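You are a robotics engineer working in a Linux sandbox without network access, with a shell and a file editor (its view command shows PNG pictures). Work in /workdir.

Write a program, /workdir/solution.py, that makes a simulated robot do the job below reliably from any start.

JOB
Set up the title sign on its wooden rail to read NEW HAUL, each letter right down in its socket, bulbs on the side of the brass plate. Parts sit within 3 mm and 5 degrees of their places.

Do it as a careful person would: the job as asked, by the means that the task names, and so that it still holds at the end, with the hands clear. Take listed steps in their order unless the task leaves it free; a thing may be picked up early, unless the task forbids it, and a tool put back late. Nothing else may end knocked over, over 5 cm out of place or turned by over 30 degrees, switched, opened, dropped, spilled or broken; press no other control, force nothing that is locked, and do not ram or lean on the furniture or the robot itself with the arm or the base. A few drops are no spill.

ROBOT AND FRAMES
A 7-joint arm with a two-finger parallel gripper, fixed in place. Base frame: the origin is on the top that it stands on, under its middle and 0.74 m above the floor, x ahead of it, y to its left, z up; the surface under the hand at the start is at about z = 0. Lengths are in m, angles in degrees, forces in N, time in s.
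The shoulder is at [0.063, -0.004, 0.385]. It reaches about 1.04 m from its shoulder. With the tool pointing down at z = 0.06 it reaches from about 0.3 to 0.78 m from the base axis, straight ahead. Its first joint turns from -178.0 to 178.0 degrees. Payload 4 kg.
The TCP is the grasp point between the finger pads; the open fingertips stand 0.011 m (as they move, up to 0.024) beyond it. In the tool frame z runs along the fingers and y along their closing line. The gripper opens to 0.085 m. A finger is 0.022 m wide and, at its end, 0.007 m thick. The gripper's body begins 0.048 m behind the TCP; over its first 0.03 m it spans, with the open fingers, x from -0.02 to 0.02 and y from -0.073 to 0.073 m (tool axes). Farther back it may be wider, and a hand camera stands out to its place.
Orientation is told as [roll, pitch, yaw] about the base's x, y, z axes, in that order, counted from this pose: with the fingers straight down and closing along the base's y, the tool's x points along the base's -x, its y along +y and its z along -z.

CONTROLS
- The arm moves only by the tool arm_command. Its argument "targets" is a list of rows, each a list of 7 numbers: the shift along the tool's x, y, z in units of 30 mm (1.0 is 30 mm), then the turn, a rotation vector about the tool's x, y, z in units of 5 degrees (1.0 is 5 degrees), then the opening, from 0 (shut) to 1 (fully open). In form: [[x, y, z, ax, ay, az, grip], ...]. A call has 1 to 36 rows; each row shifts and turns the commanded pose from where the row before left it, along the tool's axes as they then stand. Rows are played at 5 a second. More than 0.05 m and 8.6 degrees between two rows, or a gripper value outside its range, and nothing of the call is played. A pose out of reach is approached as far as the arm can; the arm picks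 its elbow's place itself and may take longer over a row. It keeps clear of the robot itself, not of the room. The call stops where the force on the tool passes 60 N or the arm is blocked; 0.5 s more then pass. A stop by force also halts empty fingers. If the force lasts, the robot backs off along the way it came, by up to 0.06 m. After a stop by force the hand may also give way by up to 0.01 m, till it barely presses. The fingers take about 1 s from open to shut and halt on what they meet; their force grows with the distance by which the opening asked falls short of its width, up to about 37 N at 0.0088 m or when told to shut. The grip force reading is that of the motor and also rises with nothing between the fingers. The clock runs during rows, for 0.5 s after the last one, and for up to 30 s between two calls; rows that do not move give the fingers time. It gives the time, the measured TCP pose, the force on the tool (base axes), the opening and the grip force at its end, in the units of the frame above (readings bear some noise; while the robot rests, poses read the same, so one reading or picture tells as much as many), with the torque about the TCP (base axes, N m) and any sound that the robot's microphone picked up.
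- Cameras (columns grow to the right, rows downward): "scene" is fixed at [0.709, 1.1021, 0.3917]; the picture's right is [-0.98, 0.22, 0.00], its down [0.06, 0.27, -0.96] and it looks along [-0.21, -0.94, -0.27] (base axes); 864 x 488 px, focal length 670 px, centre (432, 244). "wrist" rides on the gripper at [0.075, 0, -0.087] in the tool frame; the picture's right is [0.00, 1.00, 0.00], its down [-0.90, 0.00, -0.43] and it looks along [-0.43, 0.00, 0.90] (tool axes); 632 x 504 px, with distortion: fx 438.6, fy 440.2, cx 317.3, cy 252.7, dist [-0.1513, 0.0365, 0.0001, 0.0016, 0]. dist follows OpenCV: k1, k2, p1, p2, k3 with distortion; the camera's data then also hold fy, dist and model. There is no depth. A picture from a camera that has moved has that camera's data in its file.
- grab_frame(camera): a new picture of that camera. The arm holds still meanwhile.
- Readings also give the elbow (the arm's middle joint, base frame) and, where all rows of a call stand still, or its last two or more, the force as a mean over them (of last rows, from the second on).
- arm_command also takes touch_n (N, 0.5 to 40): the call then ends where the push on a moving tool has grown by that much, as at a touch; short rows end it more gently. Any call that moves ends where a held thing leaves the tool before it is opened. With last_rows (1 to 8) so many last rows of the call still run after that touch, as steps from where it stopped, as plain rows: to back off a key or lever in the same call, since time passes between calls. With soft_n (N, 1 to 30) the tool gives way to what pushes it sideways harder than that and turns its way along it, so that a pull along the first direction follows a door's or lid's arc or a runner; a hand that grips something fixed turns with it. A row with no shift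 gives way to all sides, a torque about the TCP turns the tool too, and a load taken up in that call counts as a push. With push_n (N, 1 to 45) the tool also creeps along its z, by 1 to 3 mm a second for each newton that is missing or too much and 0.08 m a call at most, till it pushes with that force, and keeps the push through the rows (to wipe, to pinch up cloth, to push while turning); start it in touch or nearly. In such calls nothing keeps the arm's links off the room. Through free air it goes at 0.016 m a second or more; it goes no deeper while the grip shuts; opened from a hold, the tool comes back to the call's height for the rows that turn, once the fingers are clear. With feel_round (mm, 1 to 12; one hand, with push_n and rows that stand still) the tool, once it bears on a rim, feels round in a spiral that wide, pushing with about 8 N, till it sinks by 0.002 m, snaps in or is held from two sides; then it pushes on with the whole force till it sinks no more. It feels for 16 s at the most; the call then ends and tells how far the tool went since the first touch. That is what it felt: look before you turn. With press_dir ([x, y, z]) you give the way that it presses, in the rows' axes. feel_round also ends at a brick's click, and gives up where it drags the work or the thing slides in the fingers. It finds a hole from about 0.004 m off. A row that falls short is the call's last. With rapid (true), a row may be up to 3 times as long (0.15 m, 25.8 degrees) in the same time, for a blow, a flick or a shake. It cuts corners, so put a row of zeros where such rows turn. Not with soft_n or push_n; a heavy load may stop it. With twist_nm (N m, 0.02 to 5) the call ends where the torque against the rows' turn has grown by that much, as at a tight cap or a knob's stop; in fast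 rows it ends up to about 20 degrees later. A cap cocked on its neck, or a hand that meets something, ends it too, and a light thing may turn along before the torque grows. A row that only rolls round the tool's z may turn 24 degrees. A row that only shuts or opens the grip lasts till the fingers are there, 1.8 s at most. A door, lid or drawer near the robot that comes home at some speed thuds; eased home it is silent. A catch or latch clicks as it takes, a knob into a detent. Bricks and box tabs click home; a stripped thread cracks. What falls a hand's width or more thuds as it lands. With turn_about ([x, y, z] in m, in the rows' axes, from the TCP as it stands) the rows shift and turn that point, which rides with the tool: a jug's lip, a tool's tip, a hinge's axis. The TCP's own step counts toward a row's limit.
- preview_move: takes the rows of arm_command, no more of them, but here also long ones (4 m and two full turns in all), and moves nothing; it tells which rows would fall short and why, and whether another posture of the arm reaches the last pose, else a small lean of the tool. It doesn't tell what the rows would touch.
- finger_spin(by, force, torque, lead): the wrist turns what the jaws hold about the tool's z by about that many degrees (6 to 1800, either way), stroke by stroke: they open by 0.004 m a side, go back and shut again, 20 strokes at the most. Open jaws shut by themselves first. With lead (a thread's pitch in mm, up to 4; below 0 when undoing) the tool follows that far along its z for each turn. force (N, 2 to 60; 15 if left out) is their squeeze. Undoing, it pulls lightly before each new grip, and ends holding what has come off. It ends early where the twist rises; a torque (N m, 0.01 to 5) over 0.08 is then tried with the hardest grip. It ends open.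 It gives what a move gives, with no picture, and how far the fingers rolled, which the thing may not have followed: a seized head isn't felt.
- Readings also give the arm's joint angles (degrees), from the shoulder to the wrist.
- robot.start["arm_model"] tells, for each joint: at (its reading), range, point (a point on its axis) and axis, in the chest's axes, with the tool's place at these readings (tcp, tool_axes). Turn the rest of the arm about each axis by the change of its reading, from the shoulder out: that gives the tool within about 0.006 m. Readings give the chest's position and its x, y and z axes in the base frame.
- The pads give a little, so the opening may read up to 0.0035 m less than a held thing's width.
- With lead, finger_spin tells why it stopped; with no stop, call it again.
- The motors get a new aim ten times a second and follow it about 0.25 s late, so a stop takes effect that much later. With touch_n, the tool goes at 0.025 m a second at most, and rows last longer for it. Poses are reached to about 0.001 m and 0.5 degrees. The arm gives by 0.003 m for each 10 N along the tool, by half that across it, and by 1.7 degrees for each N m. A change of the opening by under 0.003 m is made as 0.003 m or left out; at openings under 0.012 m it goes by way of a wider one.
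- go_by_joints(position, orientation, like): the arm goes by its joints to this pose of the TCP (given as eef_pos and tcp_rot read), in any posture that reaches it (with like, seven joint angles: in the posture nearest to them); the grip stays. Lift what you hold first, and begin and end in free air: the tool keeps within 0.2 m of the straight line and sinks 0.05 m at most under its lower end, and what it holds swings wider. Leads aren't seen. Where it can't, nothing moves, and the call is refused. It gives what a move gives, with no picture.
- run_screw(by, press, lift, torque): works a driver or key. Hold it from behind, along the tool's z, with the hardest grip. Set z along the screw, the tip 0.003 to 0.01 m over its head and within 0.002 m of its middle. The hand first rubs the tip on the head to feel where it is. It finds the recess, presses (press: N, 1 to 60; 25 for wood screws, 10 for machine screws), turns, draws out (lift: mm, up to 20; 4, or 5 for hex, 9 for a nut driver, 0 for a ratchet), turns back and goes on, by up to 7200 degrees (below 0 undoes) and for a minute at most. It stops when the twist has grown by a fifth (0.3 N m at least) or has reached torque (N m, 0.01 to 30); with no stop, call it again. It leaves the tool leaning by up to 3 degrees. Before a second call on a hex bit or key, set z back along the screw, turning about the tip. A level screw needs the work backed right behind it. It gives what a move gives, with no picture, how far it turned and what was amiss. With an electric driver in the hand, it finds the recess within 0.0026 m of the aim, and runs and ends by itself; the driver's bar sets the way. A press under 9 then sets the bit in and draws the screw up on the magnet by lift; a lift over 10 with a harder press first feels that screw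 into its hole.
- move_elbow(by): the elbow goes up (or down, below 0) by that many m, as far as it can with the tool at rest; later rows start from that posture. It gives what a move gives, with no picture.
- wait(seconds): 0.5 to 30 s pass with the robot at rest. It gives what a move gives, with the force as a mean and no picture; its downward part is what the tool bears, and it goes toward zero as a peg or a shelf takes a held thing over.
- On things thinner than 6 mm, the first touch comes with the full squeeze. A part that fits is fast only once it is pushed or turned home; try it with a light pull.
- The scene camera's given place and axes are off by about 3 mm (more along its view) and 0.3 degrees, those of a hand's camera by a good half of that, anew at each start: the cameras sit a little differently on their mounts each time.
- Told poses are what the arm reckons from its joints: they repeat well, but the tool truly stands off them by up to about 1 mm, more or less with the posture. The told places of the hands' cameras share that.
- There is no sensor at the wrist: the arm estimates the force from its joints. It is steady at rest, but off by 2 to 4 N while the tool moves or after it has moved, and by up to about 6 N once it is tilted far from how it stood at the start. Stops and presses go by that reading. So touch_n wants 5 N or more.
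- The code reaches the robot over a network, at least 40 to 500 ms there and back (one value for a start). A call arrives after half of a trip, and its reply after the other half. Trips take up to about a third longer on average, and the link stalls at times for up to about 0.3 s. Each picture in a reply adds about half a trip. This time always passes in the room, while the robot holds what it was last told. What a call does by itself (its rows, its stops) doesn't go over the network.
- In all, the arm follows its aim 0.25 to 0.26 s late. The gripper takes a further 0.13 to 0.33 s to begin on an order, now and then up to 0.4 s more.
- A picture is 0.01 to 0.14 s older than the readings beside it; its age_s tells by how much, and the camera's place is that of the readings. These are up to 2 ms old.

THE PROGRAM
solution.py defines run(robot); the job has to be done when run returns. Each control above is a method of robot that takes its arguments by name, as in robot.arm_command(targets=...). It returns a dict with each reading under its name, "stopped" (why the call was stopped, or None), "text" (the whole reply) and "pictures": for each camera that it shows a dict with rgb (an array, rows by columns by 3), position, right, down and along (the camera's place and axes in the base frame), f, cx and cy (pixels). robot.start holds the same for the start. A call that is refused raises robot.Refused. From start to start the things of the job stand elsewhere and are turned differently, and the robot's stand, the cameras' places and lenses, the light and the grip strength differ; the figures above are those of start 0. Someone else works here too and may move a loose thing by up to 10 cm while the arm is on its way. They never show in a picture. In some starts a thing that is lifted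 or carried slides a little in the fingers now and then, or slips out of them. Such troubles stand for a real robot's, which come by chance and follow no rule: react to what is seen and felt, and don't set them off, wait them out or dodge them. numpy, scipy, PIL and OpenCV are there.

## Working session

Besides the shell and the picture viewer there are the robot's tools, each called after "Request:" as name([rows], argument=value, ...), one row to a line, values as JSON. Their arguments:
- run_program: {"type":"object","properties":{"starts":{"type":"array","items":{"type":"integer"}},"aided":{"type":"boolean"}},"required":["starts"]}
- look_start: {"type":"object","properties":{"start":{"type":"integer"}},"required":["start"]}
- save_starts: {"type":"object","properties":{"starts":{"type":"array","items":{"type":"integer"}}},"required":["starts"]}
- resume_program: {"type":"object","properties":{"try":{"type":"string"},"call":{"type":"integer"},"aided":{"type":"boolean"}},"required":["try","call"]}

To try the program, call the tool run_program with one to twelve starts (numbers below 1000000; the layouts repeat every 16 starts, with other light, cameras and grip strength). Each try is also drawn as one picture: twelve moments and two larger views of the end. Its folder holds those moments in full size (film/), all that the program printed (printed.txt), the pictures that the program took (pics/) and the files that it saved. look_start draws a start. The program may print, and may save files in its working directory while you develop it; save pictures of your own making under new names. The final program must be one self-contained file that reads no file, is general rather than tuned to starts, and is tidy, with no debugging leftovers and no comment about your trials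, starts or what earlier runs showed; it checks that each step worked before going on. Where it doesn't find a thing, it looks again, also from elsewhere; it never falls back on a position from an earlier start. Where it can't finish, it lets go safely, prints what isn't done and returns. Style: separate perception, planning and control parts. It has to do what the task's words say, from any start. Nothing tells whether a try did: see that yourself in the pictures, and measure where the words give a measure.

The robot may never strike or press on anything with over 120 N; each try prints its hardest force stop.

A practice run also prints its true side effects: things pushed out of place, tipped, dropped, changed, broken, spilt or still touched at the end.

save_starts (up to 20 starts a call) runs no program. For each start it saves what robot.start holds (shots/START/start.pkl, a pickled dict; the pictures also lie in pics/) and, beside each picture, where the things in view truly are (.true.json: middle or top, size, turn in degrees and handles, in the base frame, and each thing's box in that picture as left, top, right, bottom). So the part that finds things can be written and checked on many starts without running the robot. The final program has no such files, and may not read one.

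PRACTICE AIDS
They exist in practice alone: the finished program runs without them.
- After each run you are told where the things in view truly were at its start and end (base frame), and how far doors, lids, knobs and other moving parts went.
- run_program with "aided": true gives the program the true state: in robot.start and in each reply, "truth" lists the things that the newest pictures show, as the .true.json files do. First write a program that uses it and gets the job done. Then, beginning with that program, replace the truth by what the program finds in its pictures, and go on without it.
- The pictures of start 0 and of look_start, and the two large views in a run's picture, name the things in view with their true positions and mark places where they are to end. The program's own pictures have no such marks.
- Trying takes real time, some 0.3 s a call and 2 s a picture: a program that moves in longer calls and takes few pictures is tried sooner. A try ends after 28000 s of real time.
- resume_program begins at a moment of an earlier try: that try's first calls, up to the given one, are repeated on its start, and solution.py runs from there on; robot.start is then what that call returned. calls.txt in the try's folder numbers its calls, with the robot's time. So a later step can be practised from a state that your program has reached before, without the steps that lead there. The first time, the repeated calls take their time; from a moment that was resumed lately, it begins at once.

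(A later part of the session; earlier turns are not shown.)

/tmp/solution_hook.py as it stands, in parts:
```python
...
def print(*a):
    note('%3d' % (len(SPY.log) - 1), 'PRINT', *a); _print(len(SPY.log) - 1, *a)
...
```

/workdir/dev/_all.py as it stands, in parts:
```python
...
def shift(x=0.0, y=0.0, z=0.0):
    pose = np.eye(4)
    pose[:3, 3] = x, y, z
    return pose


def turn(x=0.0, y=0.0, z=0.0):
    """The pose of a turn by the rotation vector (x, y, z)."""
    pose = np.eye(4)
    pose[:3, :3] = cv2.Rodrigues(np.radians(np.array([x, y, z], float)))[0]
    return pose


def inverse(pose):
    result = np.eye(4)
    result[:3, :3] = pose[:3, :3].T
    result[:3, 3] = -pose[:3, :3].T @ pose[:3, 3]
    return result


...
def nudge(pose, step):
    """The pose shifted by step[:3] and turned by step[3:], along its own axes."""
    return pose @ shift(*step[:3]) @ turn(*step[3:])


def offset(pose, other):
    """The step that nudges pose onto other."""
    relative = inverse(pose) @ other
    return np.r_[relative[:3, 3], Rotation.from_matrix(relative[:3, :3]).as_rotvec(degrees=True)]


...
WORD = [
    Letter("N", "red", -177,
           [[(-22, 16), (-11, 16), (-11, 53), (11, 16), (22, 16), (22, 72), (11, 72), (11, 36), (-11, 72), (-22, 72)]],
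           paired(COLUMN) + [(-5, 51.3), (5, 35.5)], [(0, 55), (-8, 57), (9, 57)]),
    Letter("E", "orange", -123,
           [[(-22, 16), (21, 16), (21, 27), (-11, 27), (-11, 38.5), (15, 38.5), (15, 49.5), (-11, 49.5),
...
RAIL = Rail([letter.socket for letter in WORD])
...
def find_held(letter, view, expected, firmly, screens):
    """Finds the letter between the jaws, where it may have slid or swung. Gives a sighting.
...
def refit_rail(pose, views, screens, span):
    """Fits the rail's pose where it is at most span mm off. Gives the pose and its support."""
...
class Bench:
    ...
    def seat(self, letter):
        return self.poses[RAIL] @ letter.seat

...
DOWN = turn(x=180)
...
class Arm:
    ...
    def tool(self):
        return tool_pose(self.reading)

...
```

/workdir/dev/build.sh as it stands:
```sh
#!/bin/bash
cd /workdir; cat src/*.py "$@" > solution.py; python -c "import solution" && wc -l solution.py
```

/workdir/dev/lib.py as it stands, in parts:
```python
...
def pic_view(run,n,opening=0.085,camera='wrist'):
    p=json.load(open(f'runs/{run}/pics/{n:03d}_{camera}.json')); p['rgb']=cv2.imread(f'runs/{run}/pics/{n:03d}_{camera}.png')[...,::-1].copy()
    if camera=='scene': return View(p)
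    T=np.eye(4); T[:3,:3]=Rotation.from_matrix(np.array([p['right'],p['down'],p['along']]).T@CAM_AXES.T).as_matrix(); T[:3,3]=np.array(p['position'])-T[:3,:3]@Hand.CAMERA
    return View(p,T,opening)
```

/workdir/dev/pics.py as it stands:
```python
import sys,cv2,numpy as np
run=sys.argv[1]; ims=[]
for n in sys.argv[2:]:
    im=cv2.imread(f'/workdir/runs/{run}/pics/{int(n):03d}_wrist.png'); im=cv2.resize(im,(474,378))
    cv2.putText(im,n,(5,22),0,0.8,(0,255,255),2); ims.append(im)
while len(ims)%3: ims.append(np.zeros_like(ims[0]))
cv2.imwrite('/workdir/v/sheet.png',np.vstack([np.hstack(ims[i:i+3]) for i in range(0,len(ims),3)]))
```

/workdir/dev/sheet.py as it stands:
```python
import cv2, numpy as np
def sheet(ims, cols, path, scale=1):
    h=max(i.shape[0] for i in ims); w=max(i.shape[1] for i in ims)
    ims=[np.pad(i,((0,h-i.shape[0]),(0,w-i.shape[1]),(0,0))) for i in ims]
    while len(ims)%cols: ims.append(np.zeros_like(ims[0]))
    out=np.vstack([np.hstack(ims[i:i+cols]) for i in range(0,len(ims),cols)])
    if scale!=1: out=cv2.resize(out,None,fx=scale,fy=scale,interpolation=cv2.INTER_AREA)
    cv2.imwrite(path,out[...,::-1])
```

Request:
run_program(starts=[75,69,1019,1108])

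```text
start 75: the program ran to its end; ended at 470 s after 238 calls; force stops 0; side effects: none; picture: runs/035_start75/film.png
truly, at the start (base frame, m): sign rail middle [0.587, 0.191, 0.015], turned -135.0 degrees; red sign letter middle [0.348, 0.243, 0.036], turned 1.0 degrees; orange sign letter middle [0.532, 0.321, 0.036], turned -147.0 degrees; yellow sign letter middle [0.706, 0.142, 0.036], turned -31.0 degrees; green sign letter middle [0.493, -0.052, 0.036], turned 78.0 degrees; teal sign letter middle [0.761, 0.207, 0.036], turned -89.0 degrees; blue sign letter middle [0.542, 0.458, 0.036], turned -82.0 degrees; purple sign letter middle [0.483, 0.273, 0.036], turned -26.0 degrees; sign leaflet middle [0.777, -0.015, 0.133], turned -135.0 degrees; grey sign letter middle [0.622, 0.085, 0.036], turned -130.0 degrees; microphone body middle [0.378, -0.088, 0.046], turned -135.0 degrees; shock mount middle [0.346, 0.035, 0.022], turned -135.0 degrees; pink sign letter middle [0.449, 0.194, 0.036], turned -120.0 degrees; microphone leaflet middle [0.444, -0.346, 0.133], turned -135.0 degrees; microphone stem middle [0.265, -0.004, 0.023], turned -135.0 degrees
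truly, at the end (base frame, m): sign rail middle [0.587, 0.19, 0.015], turned -135.0 degrees; red sign letter middle [0.712, 0.315, 0.054], turned -135.0 degrees; orange sign letter middle [0.674, 0.278, 0.054], turned -135.0 degrees; yellow sign letter middle [0.636, 0.239, 0.054], turned -135.0 degrees; green sign letter middle [0.576, 0.179, 0.054], turned -135.0 degrees; teal sign letter middle [0.538, 0.141, 0.054], turned -135.0 degrees; blue sign letter middle [0.5, 0.103, 0.054], turned -135.0 degrees; purple sign letter middle [0.462, 0.064, 0.054], turned -135.0 degrees; pink sign letter middle [0.449, 0.194, 0.036], turned -120.0 degrees; shock mount middle [0.346, 0.035, 0.022], turned -135.0 degrees; grey sign letter middle [0.622, 0.085, 0.036], turned -130.0 degrees; microphone stem middle [0.265, -0.004, 0.023], turned -135.0 degrees; microphone body middle [0.378, -0.088, 0.046], turned -135.0 degrees; microphone capsule middle [0.194, -0.046, 0.009], turned -135.0 degrees; sign leaflet middle [0.777, -0.015, 0.133], turned -135.0 degrees
238 The sign reads NEW HAUL.
calls 239 clock 469.9 cpu 57

start 69: the program ran to its end; ended at 558 s after 240 calls; force stops 0; side effects: none; picture: runs/035_start69/film.png
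truly, at the start (base frame, m): sign rail middle [0.542, 0.148, 0.015], turned -138.0 degrees; red sign letter middle [0.29, 0.202, 0.036], turned -95.0 degrees; orange sign letter middle [0.469, 0.237, 0.036], turned -20.0 degrees; yellow sign letter middle [0.683, 0.151, 0.036], turned 73.0 degrees; green sign letter middle [0.532, -0.039, 0.036], turned -130.0 degrees; teal sign letter middle [0.762, 0.231, 0.036], turned 53.0 degrees; blue sign letter middle [0.585, 0.418, 0.036], turned -75.0 degrees; purple sign letter middle [0.46, 0.349, 0.036], turned 144.0 degrees; light switch rocker middle [0.555, -0.414, 0.403], turned to 7.0 degrees (shut -7.0, open 7.0); microphone leaflet middle [0.409, -0.381, 0.133], turned -135.0 degrees; microphone body middle [0.343, -0.124, 0.046], turned -135.0 degrees; sign leaflet middle [0.749, -0.042, 0.133], turned -135.0 degrees; grey sign letter middle [0.587, 0.049, 0.036], turned -130.0 degrees; shock mount middle [0.311, 0.0, 0.022], turned -135.0 degrees; microphone base middle [0.222, -0.193, 0.016], turned -135.0 degrees; microphone stem middle [0.23, -0.039, 0.023], turned -135.0 degrees
truly, at the end (base frame, m): sign rail middle [0.542, 0.148, 0.015], turned -138.0 degrees; red sign letter middle [0.674, 0.266, 0.054], turned -138.0 degrees; orange sign letter middle [0.634, 0.23, 0.054], turned -138.0 degrees; yellow sign letter middle [0.593, 0.194, 0.054], turned -138.0 degrees; green sign letter middle [0.532, 0.137, 0.054], turned -138.0 degrees; teal sign letter middle [0.491, 0.101, 0.054], turned -138.0 degrees; blue sign letter middle [0.451, 0.065, 0.054], turned -138.0 degrees; purple sign letter middle [0.411, 0.029, 0.054], turned -138.0 degrees; pink sign letter middle [0.414, 0.159, 0.036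], turned -120.0 degrees; shock mount middle [0.311, 0.0, 0.022], turned -135.0 degrees; grey sign letter middle [0.587, 0.049, 0.036], turned -130.0 degrees; microphone stem middle [0.23, -0.039, 0.023], turned -135.0 degrees; microphone body middle [0.343, -0.124, 0.046], turned -135.0 degrees; microphone capsule middle [0.159, -0.081, 0.009], turned -135.0 degrees; sign leaflet middle [0.749, -0.042, 0.133], turned -135.0 degrees
truly, parts that move: light switch rocker turns from -7 (shut) to 7 (open) degrees: 7 at the start, 7 to 7 on the way, 7 at the end
240 The sign reads NEW HAUL.
calls 241 clock 558.1 cpu 60

start 1019: the program ran to its end; ended at 744 s after 375 calls; force stops 0; side effects: none; picture: runs/035_start1019/film.png
truly, at the start (base frame, m): sign rail middle [0.587, 0.191, 0.015], turned -135.0 degrees; red sign letter middle [0.348, 0.243, 0.036], turned 1.0 degrees; orange sign letter middle [0.532, 0.321, 0.036], turned -147.0 degrees; yellow sign letter middle [0.706, 0.142, 0.036], turned -31.0 degrees; green sign letter middle [0.493, -0.052, 0.036], turned 78.0 degrees; teal sign letter middle [0.761, 0.207, 0.036], turned -89.0 degrees; blue sign letter middle [0.542, 0.458, 0.036], turned -82.0 degrees; purple sign letter middle [0.483, 0.273, 0.036], turned -26.0 degrees; pink sign letter middle [0.449, 0.194, 0.036], turned -120.0 degrees
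truly, at the end (base frame, m): sign rail middle [0.587, 0.191, 0.015], turned -135.0 degrees; red sign letter middle [0.712, 0.316, 0.054], turned -135.0 degrees; orange sign letter middle [0.674, 0.278, 0.054], turned -135.0 degrees; yellow sign letter middle [0.636, 0.24, 0.054], turned -135.0 degrees; green sign letter middle [0.576, 0.181, 0.054], turned -135.0 degrees; teal sign letter middle [0.538, 0.142, 0.054], turned -135.0 degrees; blue sign letter middle [0.5, 0.104, 0.054], turned -135.0 degrees; purple sign letter middle [0.462, 0.065, 0.054], turned -135.0 degrees; pink sign letter middle [0.449, 0.194, 0.036], turned -120.0 degrees; shock mount middle [0.346, 0.035, 0.022], turned -135.0 degrees; grey sign letter middle [0.622, 0.085, 0.036], turned -130.0 degrees; microphone stem middle [0.265, -0.004, 0.023], turned -135.0 degrees; microphone body middle [0.378, -0.088, 0.046], turned -135.0 degrees; microphone capsule middle [0.194, -0.046, 0.009], turned -135.0 degrees; sign leaflet middle [0.777, -0.015, 0.133], turned -135.0 degrees
truly, parts that move: light switch rocker turns from -7 (shut) to 7 (open) degrees: 7 at the start, 7 to 7 on the way, 7 at the end
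25 N: it slipped out of the fingers
228 H: it caught on the socket's rim
315 L: it slipped out of the fingers
375 The sign reads NEW HAUL.
calls 376 clock 744.1 cpu 118

start 1108: the program ran to its end; ended at 494 s after 256 calls; force stops 0; side effects: none; picture: runs/035_start1108/film.png
truly, at the start (base frame, m): sign rail middle [0.516, 0.12, 0.015], turned -135.0 degrees; red sign letter middle [0.283, 0.219, 0.036], turned 70.0 degrees; orange sign letter middle [0.42, 0.248, 0.036], turned 150.0 degrees; yellow sign letter middle [0.603, 0.086, 0.036], turned 109.0 degrees; green sign letter middle [0.493, -0.035, 0.036], turned -147.0 degrees; teal sign letter middle [0.672, 0.135, 0.036], turned 168.0 degrees; blue sign letter middle [0.544, 0.275, 0.036], turned -134.0 degrees; purple sign letter middle [0.476, 0.201, 0.036], turned 143.0 degrees; sign leaflet middle [0.738, -0.049, 0.133], turned -134.0 degrees; grey sign letter middle [0.552, 0.014, 0.036], turned -130.0 degrees; pink sign letter middle [0.378, 0.124, 0.036], turned -120.0 degrees; microphone body middle [0.308, -0.159, 0.046], turned -135.0 degrees; shock mount middle [0.276, -0.035, 0.022], turned -135.0 degrees; light switch rocker middle [0.52, -0.449, 0.403], turned to 7.0 degrees (shut -7.0, open 7.0)
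truly, at the end (base frame, m): sign rail middle [0.516, 0.12, 0.015], turned -135.0 degrees; red sign letter middle [0.641, 0.246, 0.054], turned -135.0 degrees; orange sign letter middle [0.602, 0.208, 0.054], turned -135.0 degrees; yellow sign letter middle [0.564, 0.169, 0.054], turned -134.0 degrees; green sign letter middle [0.505, 0.11, 0.054], turned -135.0 degrees; teal sign letter middle [0.467, 0.071, 0.054], turned -135.0 degrees; blue sign letter middle [0.429, 0.033, 0.054], turned -135.0 degrees; purple sign letter middle [0.391, -0.006, 0.054], turned -135.0 degrees; pink sign letter middle [0.378, 0.124, 0.036], turned -120.0 degrees; shock mount middle [0.276, -0.035, 0.022], turned -135.0 degrees; grey sign letter middle [0.552, 0.014, 0.036], turned -130.0 degrees; microphone stem middle [0.194, -0.074, 0.023], turned -135.0 degrees; microphone body middle [0.308, -0.159, 0.046], turned -135.0 degrees; microphone capsule middle [0.124, -0.117, 0.009], turned -135.0 degrees
truly, parts that move: light switch rocker turns from -7 (shut) to 7 (open) degrees: 7 at the start, 7 to 7 on the way, 7 at the end
256 The sign reads NEW HAUL.
calls 257 clock 494.0 cpu 56
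```

```bash
cd /workdir; ls runs/026_start69/pics/*wrist.png | sed 's/.*\///; s/_wrist.png//' | tail -36 | tr '\n' ' '; grep -n "L " runs/035_start69/notes.txt | tail -12 | cut -c1-170; grep refit runs/035_start69/notes.txt | tail -4
```

```text
210 216 221 224 230 239 243 249 257 260 267 273 276 283 288 291 298 303 306 312 320 329 332 335 339 342 345 349 353 359 364 368 374 382 385 388 9:  9 find_standing L ov 0.98 sup 0.97 shown 1.8 bulbs 0 lead 25 at [461.9 347.9 -0.5 0.0 -0.0 145.3]
96:194 best_transfer L goals 1 cost 0.48
97:194 plan_transfer L seat True cost 0.5 hold [-12.0 0.0 -55.0 0.0 10.0 0.0] roll 0 open 40
98:200 track_letter L ov 1.00 sup 0.95 shown 0.5 bulbs 0 lead 0 at [462.1 348.6 -0.5 0.2 -0.1 143.7] moved [0.2 -0.7 -0.5 -0.0 -0.1 -1.7]
99:203 track_letter L ov 1.00 sup 0.95 shown 0.6 bulbs 0 lead 0 at [462.2 348.3 -0.9 0.3 0.0 143.6] moved [-0.2 0.2 -0.9 0.1 -0.2 -0.0]
100:209 find_held L ov 0.99 sup 0.95 moved [0.1 -0.2 -0.7 0.0 -0.7 0.1]
101:209 plan_put L seat
102:216 find_held L ov 1.00 sup 0.87 moved [0.6 0.8 0.0 0.0 -0.3 0.0]
104:219 find_held L ov 1.00 sup 0.86 moved [-0.1 -0.1 0.2 -0.0 -0.1 -0.0]
106:225 find_held L ov 1.00 sup 0.82 moved [0.7 0.1 0.4 -0.0 -0.4 -0.0]
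121:239 find_at_socket L ov 0.99 sup 1.00 shown 1.3 bulbs 11 lead 35 at [412.3 28.6 18.0 -0.1 -0.2 -138.5]
186 refit_rail sup 0.80 moved [-0.3 -0.1 -1.2 0.1 -0.0 -0.1]
216 refit_rail sup 0.67 moved [0.5 0.1 -1.4 0.0 -0.1 0.2]
219 refit_rail sup 0.78 moved [-0.1 0.3 -0.4 -0.0 -0.2 0.0]
239 refit_rail sup 0.96 moved [0.7 0.4 0.3 -0.0 0.0 0.2]
```

```bash
cd /workdir; python dev/pics.py 026_start69 257 260 267 273 276 283 288 291 298
```

```text
(no output)
```

View /workdir/v/sheet.png

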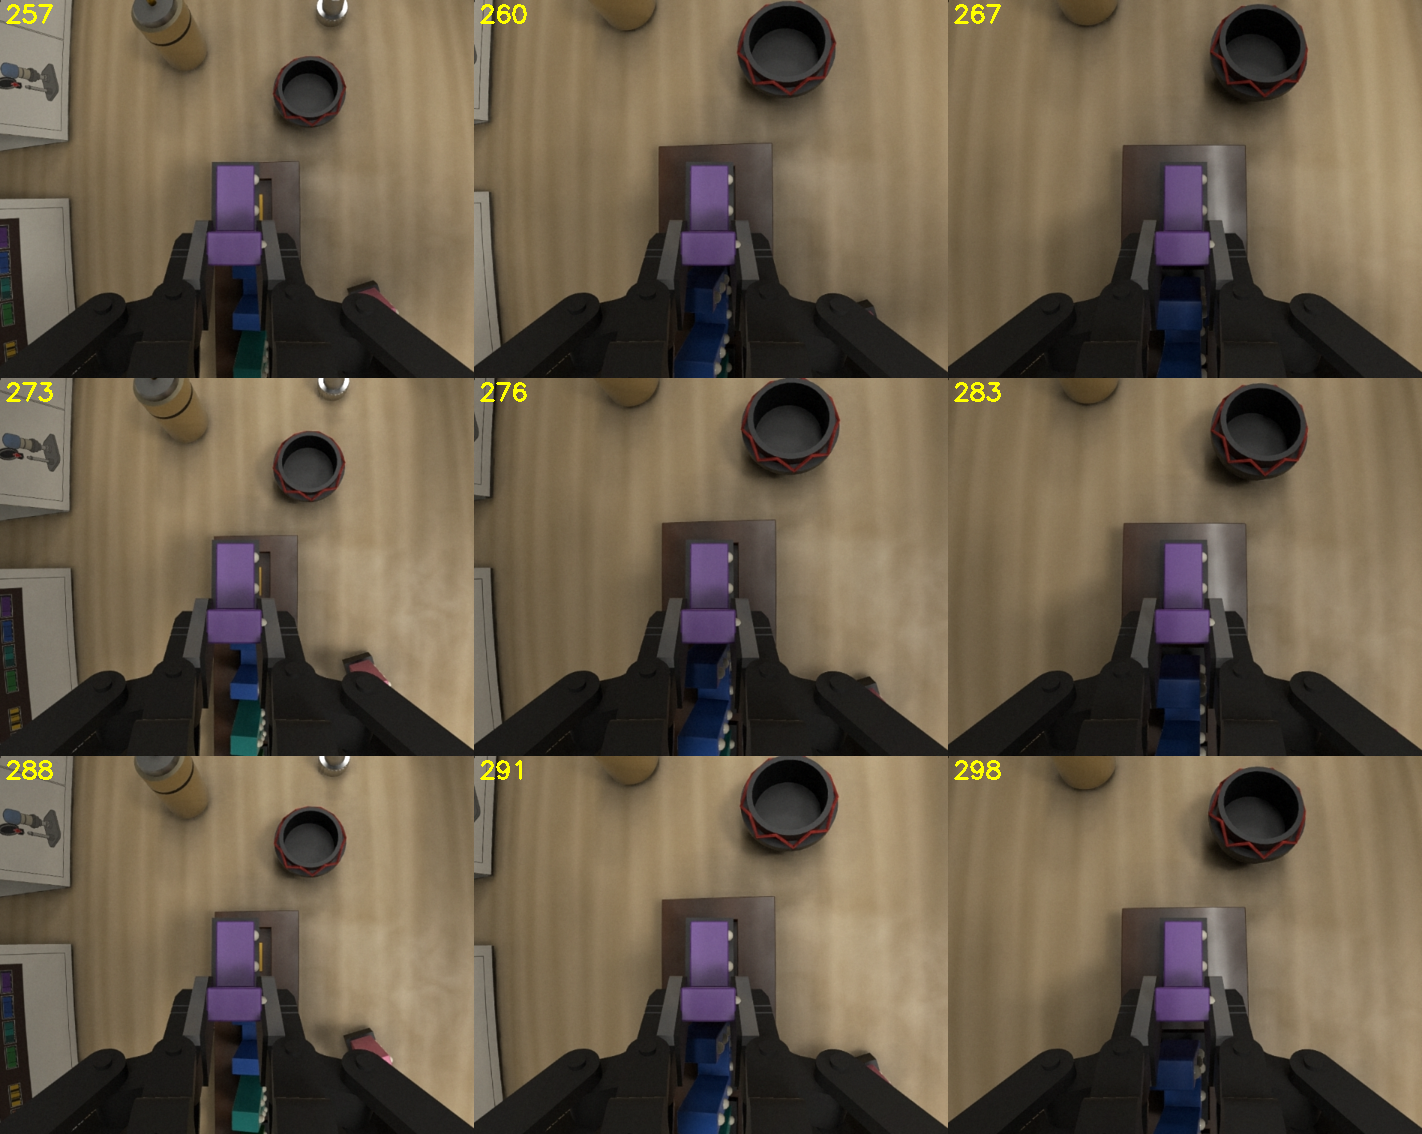

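```bash
cd /workdir; cat > dev/t35.py <<'E'
from lib import *
U=np.array([1e3,1e3,1e3,1,1,1]); Lt=WORD[-1]
rail=shift(.543,.148,0)@turn(z=-138); seat=rail@Lt.seat; hold=nudge(DOWN,np.array([-12,0,-55,0,10,0])/U)
print('nominal tool at seat',offset(seat,seat@hold)[:3]*1e3)
for n in (249,257,260,267,273,276,283,288,291,298,303,306,312):
    v=pic_view('026_start69',n,0.018)
    s=find_held(Lt,v,v.tool@inverse(hold),False,[(RAIL,rail)])
    r,sup=refit_rail(rail,[v],[(l,rail@l.seat) for l in WORD[:-1]]+[(Lt,s.pose)],6)
    print(n,'tool',(offset(seat,v.tool)[:3]*1e3).round(1),'held sup %.2f'%s.support,'hold',(offset(hold,inverse(s.pose)@v.tool)*U).round(1),'letter-seat',(offset(seat,s.pose)*U).round(1),'rail',(offset(rail,r)*U).round(1),'%.2f'%sup)
E
python dev/t35.py
```

```text
nominal tool at seat [-12.   0.  55.]
249 tool [-253.4 -190.4   76.7] held sup 0.74 hold [-12.3   0.8 -12.2  -0.6  23.7  -0.3] letter-seat [-252.6 -187.8    6.8   16.7   19.8  -77.6] rail [ 0.  0.  0.  0.  0. -0.] 0.00
257 tool [-22.   -9.  164.3] held sup 0.86 hold [-11.6   1.2 -18.6  -0.3  21.6  -0.2] letter-seat [ 0.8  4.3 92.9  9.8  3.1 -0.4] rail [ 0.6  1.6 -0.  -0.  -0.  -0.1] 0.70
260 tool [-21.3 -11.6  96.3] held sup 0.88 hold [-12.2   1.  -16.1  -0.3  22.2  -0.2] letter-seat [-1.   1.3 26.5  9.9  5.4 -0.1] rail [ 0.2  0.6 -0.5 -0.   0.   0.1] 0.90
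267 tool [-25.2  -0.   79.4] held sup 0.83 hold [-11.4   1.2 -19.2  -0.1  21.3  -0.1] letter-seat [ 1.6  1.3  7.6  0.2 -0.2 -0.2] rail [-0.5  3.4 -0.6  0.   0.  -0.7] 0.97
273 tool [-21.6 -11.3 170.6] held sup 0.86 hold [-12.    1.1 -18.   -0.2  23.8  -0.1] letter-seat [-3.7  2.2 98.3  9.6  7.2  0.7] rail [-0.1  1.1 -0.1 -0.   0.  -0. ] 0.67
276 tool [-22.4  -9.7  96.5] held sup 0.71 hold [ -2.9   0.9 -20.8  -0.3  13.5  -0.1] letter-seat [ 0.2  3.6 23.9  9.7 -3.2 -0.5] rail [-0.3  0.5 -0.8 -0.   0.   0.1] 1.00
283 tool [-25.6   0.4  79.4] held sup 0.78 hold [-11.6   1.2 -19.2  -0.1  21.5  -0.1] letter-seat [ 1.5  1.3  7.6 -0.1 -0.2 -0.1] rail [-0.2  0.3 -0.9 -0.   0.   0.1] 0.90
288 tool [-23.9  -9.9 170.1] held sup 0.89 hold [-12.    1.1 -18.2  -0.3  22.   -0.2] letter-seat [-3.7  3.4 98.2  9.6  5.4  0.4] rail [ 0.   1.2 -0.   0.  -0.  -0.1] 0.73
291 tool [-23.8 -10.3  96.9] held sup 0.77 hold [ -5.    0.9 -19.2  -0.4  15.4  -0.2] letter-seat [-1.5  3.2 25.7 10.1 -1.6 -0.5] rail [-0.3  1.  -0.9 -0.   0.  -0. ] 1.00
298 tool [-23.2   0.9  77.2] held sup 0.69 hold [-11.    1.1 -21.1  -0.2  18.8  -0.1] letter-seat [ 8.6  1.4  5.5 -0.2 -4.1 -0.8] rail [-0.3  1.  -1.   0.   0.  -0. ] 0.97
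303 tool [-25.8   8.7 165.4] held sup 0.75 hold [ -4.8   1.2 -18.2  -0.   13.5  -0. ] letter-seat [ -0.2  -2.6  96.  -10.2  -4.5   0.4] rail [-0.3  1.6  0.1 -0.  -0.  -0. ] 0.90
306 tool [-24.5   9.1  92.8] held sup 0.73 hold [ -4.1   1.2 -18.6  -0.   12.7   0. ] letter-seat [  1.   -2.7  23.2 -10.6  -5.    0.5] rail [ 0.1  0.1 -1.9  0.   0.1  0. ] 0.90
312 tool [-22.7   1.6  77.1] held sup 0.77 hold [-2.8  0.  -9.7 -0.2  6.3 -0.4] letter-seat [ 11.4   1.1  20.5  -0.2 -16.7  -0.5] rail [ 0.1  0.6 -1.  -0.   0.   0.2] 1.00
```

Request:
run_program(starts=[76,77,78,80,81,82,83,84,85,86,87,88])

```text
start 76: the program ran to its end; ended at 474 s after 249 calls; force stops 0; side effects: none; picture: runs/036_start76/film.png
truly, at the start (base frame, m): sign rail middle [0.551, 0.16, 0.015], turned -134.0 degrees; red sign letter middle [0.292, 0.099, 0.036], turned 16.0 degrees; orange sign letter middle [0.41, 0.316, 0.036], turned -90.0 degrees; yellow sign letter middle [0.678, 0.147, 0.036], turned -173.0 degrees; green sign letter middle [0.508, -0.013, 0.036], turned 16.0 degrees; teal sign letter middle [0.771, 0.256, 0.036], turned 100.0 degrees; blue sign letter middle [0.629, 0.47, 0.036], turned 11.0 degrees; purple sign letter middle [0.469, 0.25, 0.036], turned -13.0 degrees; pink sign letter middle [0.414, 0.159, 0.036], turned -120.0 degrees
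truly, at the end (base frame, m): sign rail middle [0.55, 0.16, 0.015], turned -134.0 degrees; red sign letter middle [0.673, 0.288, 0.054], turned -134.0 degrees; orange sign letter middle [0.636, 0.249, 0.054], turned -134.0 degrees; yellow sign letter middle [0.598, 0.21, 0.054], turned -134.0 degrees; green sign letter middle [0.539, 0.149, 0.054], turned -134.0 degrees; teal sign letter middle [0.502, 0.11, 0.054], turned -134.0 degrees; blue sign letter middle [0.465, 0.072, 0.054], turned -134.0 degrees; purple sign letter middle [0.427, 0.032, 0.054], turned -134.0 degrees; pink sign letter middle [0.414, 0.159, 0.036], turned -120.0 degrees; shock mount middle [0.311, 0.0, 0.022], turned -135.0 degrees; grey sign letter middle [0.587, 0.049, 0.036], turned -130.0 degrees; microphone stem middle [0.23, -0.039, 0.023], turned -135.0 degrees; microphone body middle [0.343, -0.124, 0.046], turned -135.0 degrees; sign leaflet middle [0.712, -0.038, 0.133], turned -137.0 degrees; microphone capsule middle [0.159, -0.081, 0.009], turned -135.0 degrees
249 The sign reads NEW HAUL.
calls 250 clock 474.4 cpu 53

start 77: the program ran to its end; ended at 488 s after 265 calls; force stops 0; side effects: none; picture: runs/036_start77/film.png
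truly, at the start (base frame, m): sign rail middle [0.552, 0.148, 0.015], turned -135.0 degrees; red sign letter middle [0.329, 0.262, 0.036], turned -84.0 degrees; orange sign letter middle [0.612, 0.317, 0.036], turned 122.0 degrees; yellow sign letter middle [0.655, 0.126, 0.036], turned -119.0 degrees; green sign letter middle [0.513, -0.013, 0.036], turned 70.0 degrees; teal sign letter middle [0.699, 0.188, 0.036], turned -144.0 degrees; blue sign letter middle [0.578, 0.496, 0.036], turned 158.0 degrees; purple sign letter middle [0.503, 0.334, 0.036], turned -134.0 degrees; pink sign letter middle [0.414, 0.159, 0.036], turned -120.0 degrees
truly, at the end (base frame, m): sign rail middle [0.552, 0.148, 0.015], turned -135.0 degrees; red sign letter middle [0.678, 0.272, 0.054], turned -135.0 degrees; orange sign letter middle [0.64, 0.234, 0.054], turned -135.0 degrees; yellow sign letter middle [0.601, 0.197, 0.054], turned -135.0 degrees; green sign letter middle [0.541, 0.137, 0.054], turned -135.0 degrees; teal sign letter middle [0.502, 0.099, 0.054], turned -135.0 degrees; blue sign letter middle [0.464, 0.061, 0.054], turned -135.0 degrees; purple sign letter middle [0.426, 0.023, 0.054], turned -134.0 degrees; pink sign letter middle [0.414, 0.159, 0.036], turned -120.0 degrees; shock mount middle [0.311, 0.0, 0.022], turned -135.0 degrees; grey sign letter middle [0.587, 0.049, 0.036], turned -130.0 degrees; microphone stem middle [0.23, -0.039, 0.023], turned -135.0 degrees; microphone body middle [0.343, -0.124, 0.046], turned -135.0 degrees; sign leaflet middle [0.703, -0.025, 0.133], turned -135.0 degrees
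truly, parts that move: light switch rocker turns from -7 (shut) to 7 (open) degrees: 7 at the start, 7 to 7 on the way, 7 at the end
116 H: it slipped out of the fingers
265 The sign reads NEW HAUL.
calls 266 clock 487.8 cpu 63

start 78: the program ran to its end; ended at 432 s after 239 calls; force stops 0; side effects: none; picture: runs/036_start78/film.png
truly, at the start (base frame, m): sign rail middle [0.513, 0.142, 0.015], turned -137.0 degrees; red sign letter middle [0.29, 0.155, 0.036], turned -30.0 degrees; orange sign letter middle [0.429, 0.291, 0.036], turned -48.0 degrees; yellow sign letter middle [0.615, 0.096, 0.036], turned 63.0 degrees; green sign letter middle [0.454, -0.063, 0.036], turned 48.0 degrees; teal sign letter middle [0.662, 0.171, 0.036], turned -123.0 degrees; blue sign letter middle [0.464, 0.387, 0.036], turned 158.0 degrees; purple sign letter middle [0.466, 0.229, 0.036], turned -122.0 degrees; pink sign letter middle [0.378, 0.124, 0.036], turned -120.0 degrees
truly, at the end (base frame, m): sign rail middle [0.514, 0.142, 0.015], turned -137.0 degrees; red sign letter middle [0.644, 0.262, 0.054], turned -137.0 degrees; orange sign letter middle [0.605, 0.225, 0.054], turned -137.0 degrees; yellow sign letter middle [0.564, 0.189, 0.054], turned -137.0 degrees; green sign letter middle [0.502, 0.132, 0.054], turned -137.0 degrees; teal sign letter middle [0.463, 0.095, 0.054], turned -138.0 degrees; blue sign letter middle [0.423, 0.058, 0.054], turned -138.0 degrees; purple sign letter middle [0.383, 0.022, 0.054], turned -138.0 degrees; pink sign letter middle [0.378, 0.124, 0.036], turned -120.0 degrees; grey sign letter middle [0.552, 0.014, 0.036], turned -130.0 degrees; shock mount middle [0.276, -0.035, 0.022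], turned -135.0 degrees; microphone stem middle [0.194, -0.074, 0.023], turned -135.0 degrees; microphone body middle [0.308, -0.159, 0.046], turned -135.0 degrees; sign leaflet middle [0.692, -0.062, 0.133], turned -142.0 degrees
truly, parts that move: light switch rocker turns from -7 (shut) to 7 (open) degrees: 7 at the start, 7 to 7 on the way, 7 at the end
239 The sign reads NEW HAUL.
calls 240 clock 432.1 cpu 59

start 80: the program ran to its end; ended at 495 s after 230 calls; force stops 0; side effects: none; picture: runs/036_start80/film.png
truly, at the start (base frame, m): sign rail middle [0.644, 0.265, 0.015], turned -138.0 degrees; red sign letter middle [0.364, 0.189, 0.036], turned 31.0 degrees; orange sign letter middle [0.563, 0.314, 0.036], turned -138.0 degrees; yellow sign letter middle [0.712, 0.215, 0.036], turned -107.0 degrees; green sign letter middle [0.557, 0.036, 0.036], turned -41.0 degrees; teal sign letter middle [0.777, 0.273, 0.036], turned 34.0 degrees; blue sign letter middle [0.541, 0.424, 0.036], turned -29.0 degrees; purple sign letter middle [0.506, 0.351, 0.036], turned 114.0 degrees; microphone body middle [0.414, -0.053, 0.046], turned -135.0 degrees; grey sign letter middle [0.658, 0.12, 0.036], turned -130.0 degrees; shock mount middle [0.382, 0.071, 0.022], turned -135.0 degrees; pink sign letter middle [0.484, 0.23, 0.036], turned -120.0 degrees; sign leaflet middle [0.838, 0.073, 0.133], turned -130.0 degrees; microphone leaflet middle [0.48, -0.31, 0.133], turned -135.0 degrees
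truly, at the end (base frame, m): sign rail middle [0.643, 0.265, 0.015], turned -138.0 degrees; red sign letter middle [0.774, 0.385, 0.054], turned -137.0 degrees; orange sign letter middle [0.735, 0.348, 0.054], turned -137.0 degrees; yellow sign letter middle [0.694, 0.312, 0.054], turned -137.0 degrees; green sign letter middle [0.633, 0.255, 0.054], turned -138.0 degrees; teal sign letter middle [0.593, 0.219, 0.054], turned -138.0 degrees; blue sign letter middle [0.553, 0.183, 0.054], turned -138.0 degrees; purple sign letter middle [0.513, 0.146, 0.054], turned -138.0 degrees; pink sign letter middle [0.484, 0.23, 0.036], turned -120.0 degrees; grey sign letter middle [0.658, 0.12, 0.036], turned -130.0 degrees; shock mount middle [0.382, 0.071, 0.022], turned -135.0 degrees; microphone stem middle [0.301, 0.032, 0.023], turned -135.0 degrees; microphone body middle [0.414, -0.053, 0.046], turned -135.0 degrees; sign leaflet middle [0.838, 0.073, 0.133], turned -130.0 degrees
230 The sign reads NEW HAUL.
calls 231 clock 494.4 cpu 46

start 81: the program ran to its end; ended at 538 s after 260 calls; force stops 0; side effects: none; picture: runs/036_start81/film.png
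truly, at the start (base frame, m): sign rail middle [0.555, 0.151, 0.015], turned -135.0 degrees; red sign letter middle [0.313, 0.197, 0.036], turned 31.0 degrees; orange sign letter middle [0.395, 0.283, 0.036], turned 8.0 degrees; yellow sign letter middle [0.661, 0.096, 0.036], turned 107.0 degrees; green sign letter middle [0.518, -0.004, 0.036], turned -168.0 degrees; teal sign letter middle [0.779, 0.318, 0.036], turned 97.0 degrees; blue sign letter middle [0.655, 0.409, 0.036], turned 20.0 degrees; purple sign letter middle [0.534, 0.288, 0.036], turned -176.0 degrees; grey sign letter middle [0.587, 0.049, 0.036], turned -130.0 degrees; pink sign letter middle [0.414, 0.159, 0.036], turned -120.0 degrees; sign leaflet middle [0.796, 0.006, 0.133], turned -134.0 degrees; shock mount middle [0.311, 0.0, 0.022], turned -135.0 degrees; microphone body middle [0.343, -0.124, 0.046], turned -135.0 degrees
truly, at the end (base frame, m): sign rail middle [0.554, 0.151, 0.015], turned -135.0 degrees; red sign letter middle [0.679, 0.277, 0.054], turned -135.0 degrees; orange sign letter middle [0.641, 0.239, 0.054], turned -135.0 degrees; yellow sign letter middle [0.603, 0.2, 0.054], turned -135.0 degrees; green sign letter middle [0.543, 0.141, 0.054], turned -135.0 degrees; teal sign letter middle [0.505, 0.103, 0.054], turned -135.0 degrees; blue sign letter middle [0.466, 0.064, 0.054], turned -135.0 degrees; purple sign letter middle [0.429, 0.026, 0.054], turned -135.0 degrees; pink sign letter middle [0.414, 0.159, 0.036], turned -120.0 degrees; shock mount middle [0.311, 0.0, 0.022], turned -135.0 degrees; grey sign letter middle [0.587, 0.049, 0.036], turned -130.0 degrees; microphone stem middle [0.23, -0.039, 0.023], turned -135.0 degrees; microphone body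 middle [0.343, -0.124, 0.046], turned -135.0 degrees; microphone capsule middle [0.159, -0.081, 0.009], turned -135.0 degrees
260 The sign reads NEW HAUL.
calls 261 clock 537.8 cpu 53

start 82: the program ran to its end; ended at 520 s after 272 calls; force stops 0; side effects: none; picture: runs/036_start82/film.png
truly, at the start (base frame, m): sign rail middle [0.528, 0.097, 0.015], turned -136.0 degrees; red sign letter middle [0.288, 0.011, 0.036], turned 23.0 degrees; orange sign letter middle [0.442, 0.253, 0.036], turned -92.0 degrees; yellow sign letter middle [0.582, 0.004, 0.036], turned 157.0 degrees; green sign letter middle [0.445, -0.14, 0.036], turned -125.0 degrees; teal sign letter middle [0.694, 0.147, 0.036], turned -152.0 degrees; blue sign letter middle [0.519, 0.315, 0.036], turned -75.0 degrees; purple sign letter middle [0.345, 0.178, 0.036], turned -73.0 degrees; pink sign letter middle [0.343, 0.088, 0.036], turned -120.0 degrees; grey sign letter middle [0.516, -0.021, 0.036], turned -130.0 degrees
truly, at the end (base frame, m): sign rail middle [0.527, 0.096, 0.015], turned -136.0 degrees; red sign letter middle [0.654, 0.219, 0.054], turned -135.0 degrees; orange sign letter middle [0.616, 0.182, 0.054], turned -136.0 degrees; yellow sign letter middle [0.577, 0.144, 0.054], turned -136.0 degrees; green sign letter middle [0.517, 0.086, 0.054], turned -136.0 degrees; teal sign letter middle [0.478, 0.048, 0.054], turned -136.0 degrees; blue sign letter middle [0.439, 0.01, 0.054], turned -136.0 degrees; purple sign letter middle [0.401, -0.027, 0.054], turned -136.0 degrees; pink sign letter middle [0.343, 0.088, 0.036], turned -120.0 degrees; grey sign letter middle [0.516, -0.021, 0.036], turned -130.0 degrees; shock mount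 middle [0.24, -0.071, 0.022], turned -135.0 degrees; microphone stem middle [0.159, -0.11, 0.023], turned -135.0 degrees; microphone body middle [0.272, -0.194, 0.046], turned -135.0 degrees; sign leaflet middle [0.678, -0.112, 0.133], turned -135.0 degrees
83 W: it slipped out of the fingers
272 The sign reads NEW HAUL.
calls 273 clock 520.2 cpu 74

start 83: the program ran to its end; ended at 493 s after 255 calls; force stops 0; side effects: none; picture: runs/036_start83/film.png
truly, at the start (base frame, m): sign rail middle [0.493, 0.129, 0.015], turned -136.0 degrees; red sign letter middle [0.276, 0.124, 0.036], turned 24.0 degrees; orange sign letter middle [0.416, 0.256, 0.036], turned 6.0 degrees; yellow sign letter middle [0.536, 0.064, 0.036], turned -132.0 degrees; green sign letter middle [0.404, -0.109, 0.036], turned 19.0 degrees; teal sign letter middle [0.648, 0.085, 0.036], turned 12.0 degrees; blue sign letter middle [0.512, 0.358, 0.036], turned -71.0 degrees; purple sign letter middle [0.481, 0.233, 0.036], turned -161.0 degrees; sign leaflet middle [0.683, -0.088, 0.133], turned -133.0 degrees; grey sign letter middle [0.516, -0.021, 0.036], turned -130.0 degrees; microphone body middle [0.272, -0.195, 0.046], turned -135.0 degrees; pink sign letter middle [0.343, 0.088, 0.036], turned -120.0 degrees; shock mount middle [0.24, -0.071, 0.022], turned -135.0 degrees; microphone leaflet middle [0.338, -0.452, 0.133], turned -135.0 degrees; microphone stem middle [0.159, -0.11, 0.023], turned -135.0 degrees
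truly, at the end (base frame, m): sign rail middle [0.493, 0.128, 0.015], turned -136.0 degrees; red sign letter middle [0.621, 0.251, 0.054], turned -136.0 degrees; orange sign letter middle [0.582, 0.213, 0.054], turned -136.0 degrees; yellow sign letter middle [0.543, 0.176, 0.054], turned -136.0 degrees; green sign letter middle [0.483, 0.117, 0.054], turned -136.0 degrees; teal sign letter middle [0.444, 0.08, 0.054], turned -136.0 degrees; blue sign letter middle [0.405, 0.043, 0.054], turned -136.0 degrees; purple sign letter middle [0.366, 0.005, 0.054], turned -136.0 degrees; pink sign letter middle [0.343, 0.088, 0.036], turned -120.0 degrees; grey sign letter middle [0.516, -0.021, 0.036], turned -130.0 degrees; shock mount middle [0.24, -0.071, 0.022], turned -135.0 degrees; microphone stem middle [0.159, -0.11, 0.023], turned -135.0 degrees; microphone body middle [0.272, -0.195, 0.046], turned -135.0 degrees; sign leaflet middle [0.683, -0.088, 0.133], turned -133.0 degrees
truly, parts that move: light switch rocker turns from -7 (shut) to 7 (open) degrees: 7 at the start, 7 to 7 on the way, 7 at the end
192 U: it caught on the socket's rim
255 The sign reads NEW HAUL.
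calls 256 clock 493.3 cpu 58

start 84: the program ran to its end; ended at 488 s after 249 calls; force stops 0; side effects: none; picture: runs/036_start84/film.png
truly, at the start (base frame, m): sign rail middle [0.516, 0.12, 0.015], turned -135.0 degrees; red sign letter middle [0.283, 0.219, 0.036], turned 70.0 degrees; orange sign letter middle [0.42, 0.248, 0.036], turned 150.0 degrees; yellow sign letter middle [0.603, 0.086, 0.036], turned 109.0 degrees; green sign letter middle [0.493, -0.035, 0.036], turned -147.0 degrees; teal sign letter middle [0.672, 0.135, 0.036], turned 168.0 degrees; blue sign letter middle [0.544, 0.275, 0.036], turned -134.0 degrees; purple sign letter middle [0.476, 0.201, 0.036], turned 143.0 degrees; pink sign letter middle [0.378, 0.124, 0.036], turned -120.0 degrees; grey sign letter middle [0.552, 0.014, 0.036], turned -130.0 degrees; shock mount middle [0.276, -0.035, 0.022], turned -135.0 degrees; microphone stem middle [0.194, -0.074, 0.023], turned -135.0 degrees; microphone body middle [0.308, -0.159, 0.046], turned -135.0 degrees; sign leaflet middle [0.738, -0.049, 0.133], turned -134.0 degrees
truly, at the end (base frame, m): sign rail middle [0.516, 0.12, 0.015], turned -135.0 degrees; red sign letter middle [0.641, 0.245, 0.054], turned -135.0 degrees; orange sign letter middle [0.603, 0.206, 0.054], turned -135.0 degrees; yellow sign letter middle [0.565, 0.169, 0.054], turned -135.0 degrees; green sign letter middle [0.506, 0.109, 0.054], turned -135.0 degrees; teal sign letter middle [0.467, 0.071, 0.054], turned -135.0 degrees; blue sign letter middle [0.43, 0.032, 0.054], turned -135.0 degrees; purple sign letter middle [0.391, -0.006, 0.054], turned -136.0 degrees; pink sign letter middle [0.378, 0.124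, 0.036], turned -120.0 degrees; shock mount middle [0.276, -0.035, 0.022], turned -135.0 degrees; grey sign letter middle [0.552, 0.014, 0.036], turned -130.0 degrees; microphone stem middle [0.194, -0.074, 0.023], turned -135.0 degrees; microphone body middle [0.308, -0.159, 0.046], turned -135.0 degrees; microphone capsule middle [0.124, -0.117, 0.009], turned -135.0 degrees
249 The sign reads NEW HAUL.
calls 250 clock 488.0 cpu 57

start 85: the program ran to its end; ended at 789 s after 385 calls; force stops 0; side effects: none; picture: runs/036_start85/film.png
truly, at the start (base frame, m): sign rail middle [0.543, 0.148, 0.015], turned -138.0 degrees; red sign letter middle [0.29, 0.202, 0.036], turned -95.0 degrees; orange sign letter middle [0.469, 0.237, 0.036], turned -20.0 degrees; yellow sign letter middle [0.683, 0.151, 0.036], turned 73.0 degrees; green sign letter middle [0.532, -0.039, 0.036], turned -130.0 degrees; teal sign letter middle [0.762, 0.231, 0.036], turned 53.0 degrees; blue sign letter middle [0.585, 0.417, 0.036], turned -75.0 degrees; purple sign letter middle [0.461, 0.348, 0.036], turned 144.0 degrees; grey sign letter middle [0.587, 0.049, 0.036], turned -130.0 degrees; pink sign letter middle [0.414, 0.159, 0.036], turned -120.0 degrees; sign leaflet middle [0.749, -0.042, 0.133], turned -135.0 degrees; shock mount middle [0.311, 0.0, 0.022], turned -135.0 degrees; microphone body middle [0.343, -0.124, 0.046], turned -135.0 degrees
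truly, at the end (base frame, m): sign rail middle [0.542, 0.148, 0.015], turned -138.0 degrees; red sign letter middle [0.674, 0.266, 0.054], turned -138.0 degrees; orange sign letter middle [0.634, 0.231, 0.054], turned -138.0 degrees; yellow sign letter middle [0.594, 0.194, 0.054], turned -138.0 degrees; green sign letter middle [0.532, 0.138, 0.054], turned -138.0 degrees; teal sign letter middle [0.491, 0.102, 0.054], turned -138.0 degrees; blue sign letter middle [0.451, 0.066, 0.054], turned -138.0 degrees; purple sign letter middle [0.411, 0.029, 0.054], turned -138.0 degrees; pink sign letter middle [0.414, 0.159, 0.036], turned -120.0 degrees; shock mount middle [0.311, 0.0, 0.022], turned -135.0 degrees; grey sign letter middle [0.587, 0.049, 0.036], turned -130.0 degrees; microphone stem middle [0.23, -0.039, 0.023], turned -135.0 degrees; microphone body middle [0.343, -0.124, 0.046], turned -135.0 degrees; microphone capsule middle [0.159, -0.081, 0.009], turned -135.0 degrees
truly, parts that move: light switch rocker turns from -7 (shut) to 7 (open) degrees: 7 at the start, 7 to 7 on the way, 7 at the end
215 L: it slipped out of the fingers
238 L: it is not where it was
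273 L: it slipped out of the fingers
301 L: it is not where it was
385 The sign reads NEW HAUL.
calls 386 clock 788.7 cpu 139

start 86: the program ran to its end; ended at 527 s after 249 calls; force stops 0; side effects: none; picture: runs/036_start86/film.png
truly, at the start (base frame, m): sign rail middle [0.503, 0.115, 0.015], turned -138.0 degrees; red sign letter middle [0.246, 0.137, 0.036], turned -98.0 degrees; orange sign letter middle [0.495, 0.328, 0.036], turned -102.0 degrees; yellow sign letter middle [0.692, 0.113, 0.036], turned -3.0 degrees; green sign letter middle [0.5, -0.028, 0.036], turned -6.0 degrees; teal sign letter middle [0.743, 0.231, 0.036], turned 54.0 degrees; blue sign letter middle [0.613, 0.416, 0.036], turned 7.0 degrees; purple sign letter middle [0.453, 0.222, 0.036], turned -81.0 degrees; grey sign letter middle [0.552, 0.014, 0.036], turned -130.0 degrees; sign leaflet middle [0.713, -0.078, 0.133], turned -134.0 degrees; pink sign letter middle [0.378, 0.124, 0.036], turned -120.0 degrees; microphone body middle [0.308, -0.159, 0.046], turned -135.0 degrees; shock mount middle [0.276, -0.035, 0.022], turned -135.0 degrees; microphone stem middle [0.194, -0.074, 0.023], turned -135.0 degrees
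truly, at the end (base frame, m): sign rail middle [0.503, 0.115, 0.015], turned -138.0 degrees; red sign letter middle [0.635, 0.233, 0.054], turned -138.0 degrees; orange sign letter middle [0.595, 0.197, 0.054], turned -138.0 degrees; yellow sign letter middle [0.554, 0.162, 0.054], turned -138.0 degrees; green sign letter middle [0.492, 0.105, 0.054], turned -138.0 degrees; teal sign letter middle [0.451, 0.069, 0.054], turned -138.0 degrees; blue sign letter middle [0.411, 0.033, 0.054], turned -139.0 degrees; purple sign letter middle [0.371, -0.003, 0.054], turned -138.0 degrees; pink sign letter middle [0.378, 0.124, 0.036], turned -120.0 degrees; shock mount middle [0.276, -0.035, 0.022], turned -135.0 degrees; grey sign letter middle [0.552, 0.014, 0.036], turned -130.0 degrees; microphone stem middle [0.194, -0.074, 0.023], turned -135.0 degrees; microphone body middle [0.308, -0.159, 0.046], turned -135.0 degrees; microphone capsule middle [0.124, -0.117, 0.009], turned -135.0 degrees
34 N: it caught on the socket's rim
249 The sign reads NEW HAUL.
calls 250 clock 526.9 cpu 54

start 87: the program ran to its end; ended at 531 s after 264 calls; force stops 0; side effects: none; picture: runs/036_start87/film.png
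truly, at the start (base frame, m): sign rail middle [0.622, 0.226, 0.015], turned -135.0 degrees; red sign letter middle [0.374, 0.215, 0.036], turned -158.0 degrees; orange sign letter middle [0.539, 0.383, 0.036], turned 15.0 degrees; yellow sign letter middle [0.729, 0.182, 0.036], turned -72.0 degrees; green sign letter middle [0.558, 0.004, 0.036], turned 145.0 degrees; teal sign letter middle [0.783, 0.248, 0.036], turned 153.0 degrees; blue sign letter middle [0.588, 0.456, 0.036], turned -132.0 degrees; purple sign letter middle [0.47, 0.331, 0.036], turned 123.0 degrees; shock mount middle [0.382, 0.071, 0.022], turned -135.0 degrees; pink sign letter middle [0.484, 0.23, 0.036], turned -120.0 degrees; microphone body middle [0.414, -0.053, 0.046], turned -135.0 degrees; microphone stem middle [0.301, 0.032, 0.023], turned -135.0 degrees; grey sign letter middle [0.658, 0.12, 0.036], turned -130.0 degrees; microphone base middle [0.292, -0.123, 0.016], turned -135.0 degrees
truly, at the end (base frame, m): sign rail middle [0.622, 0.226, 0.015], turned -135.0 degrees; red sign letter middle [0.747, 0.351, 0.054], turned -135.0 degrees; orange sign letter middle [0.708, 0.313, 0.054], turned -135.0 degrees; yellow sign letter middle [0.671, 0.275, 0.054], turned -135.0 degrees; green sign letter middle [0.612, 0.215, 0.054], turned -135.0 degrees; teal sign letter middle [0.573, 0.177, 0.054], turned -135.0 degrees; blue sign letter middle [0.535, 0.139, 0.054], turned -135.0 degrees; purple sign letter middle [0.497, 0.101, 0.054], turned -135.0 degrees; pink sign letter middle [0.484, 0.23, 0.036], turned -120.0 degrees; shock mount middle [0.382, 0.071, 0.022], turned -135.0 degrees; grey sign letter middle [0.658, 0.12, 0.036], turned -130.0 degrees; microphone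 stem middle [0.301, 0.032, 0.023], turned -135.0 degrees; microphone body middle [0.414, -0.053, 0.046], turned -135.0 degrees; sign leaflet middle [0.82, 0.038, 0.133], turned -135.0 degrees
264 The sign reads NEW HAUL.
calls 265 clock 530.6 cpu 62

start 88: the program ran to its end; ended at 494 s after 263 calls; force stops 0; side effects: none; picture: runs/036_start88/film.png
truly, at the start (base frame, m): sign rail middle [0.537, 0.167, 0.015], turned -138.0 degrees; red sign letter middle [0.338, 0.142, 0.036], turned -136.0 degrees; orange sign letter middle [0.427, 0.306, 0.036], turned -86.0 degrees; yellow sign letter middle [0.703, 0.139, 0.036], turned -59.0 degrees; green sign letter middle [0.527, -0.088, 0.036], turned -132.0 degrees; teal sign letter middle [0.738, 0.193, 0.036], turned 169.0 degrees; blue sign letter middle [0.544, 0.301, 0.036], turned 166.0 degrees; purple sign letter middle [0.501, 0.252, 0.036], turned -168.0 degrees; pink sign letter middle [0.414, 0.159, 0.036], turned -120.0 degrees; grey sign letter middle [0.587, 0.049, 0.036], turned -130.0 degrees; shock mount middle [0.311, 0.0, 0.022], turned -135.0 degrees
truly, at the end (base frame, m): sign rail middle [0.536, 0.167, 0.015], turned -138.0 degrees; red sign letter middle [0.667, 0.286, 0.054], turned -138.0 degrees; orange sign letter middle [0.627, 0.249, 0.054], turned -138.0 degrees; yellow sign letter middle [0.587, 0.213, 0.054], turned -138.0 degrees; green sign letter middle [0.525, 0.157, 0.054], turned -137.0 degrees; teal sign letter middle [0.485, 0.12, 0.054], turned -138.0 degrees; blue sign letter middle [0.445, 0.084, 0.054], turned -138.0 degrees; purple sign letter middle [0.405, 0.048, 0.054], turned -138.0 degrees; pink sign letter middle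 [0.414, 0.159, 0.036], turned -120.0 degrees; shock mount middle [0.311, 0.0, 0.022], turned -135.0 degrees; grey sign letter middle [0.587, 0.049, 0.036], turned -130.0 degrees; microphone stem middle [0.23, -0.039, 0.023], turned -135.0 degrees; microphone body middle [0.343, -0.124, 0.046], turned -135.0 degrees; microphone capsule middle [0.159, -0.081, 0.009], turned -135.0 degrees
truly, parts that move: light switch rocker turns from -7 (shut) to 7 (open) degrees: 7 at the start, 7 to 7 on the way, 7 at the end
263 The sign reads NEW HAUL.
calls 264 clock 494.3 cpu 72
```

```bash
cd /workdir; rm -rf dev/src_cast; cp -r src dev/src_cast; cat > dev/noroom.py <<'E'
_pp = plan_put; _n = [0]
def plan_put(*a):
    _n[0] += 1
    return None if _n[0] in (1, 4) else _pp(*a)
E
dev/build.sh dev/hook.py dev/noroom.py
```

```text
2094 solution.py
```

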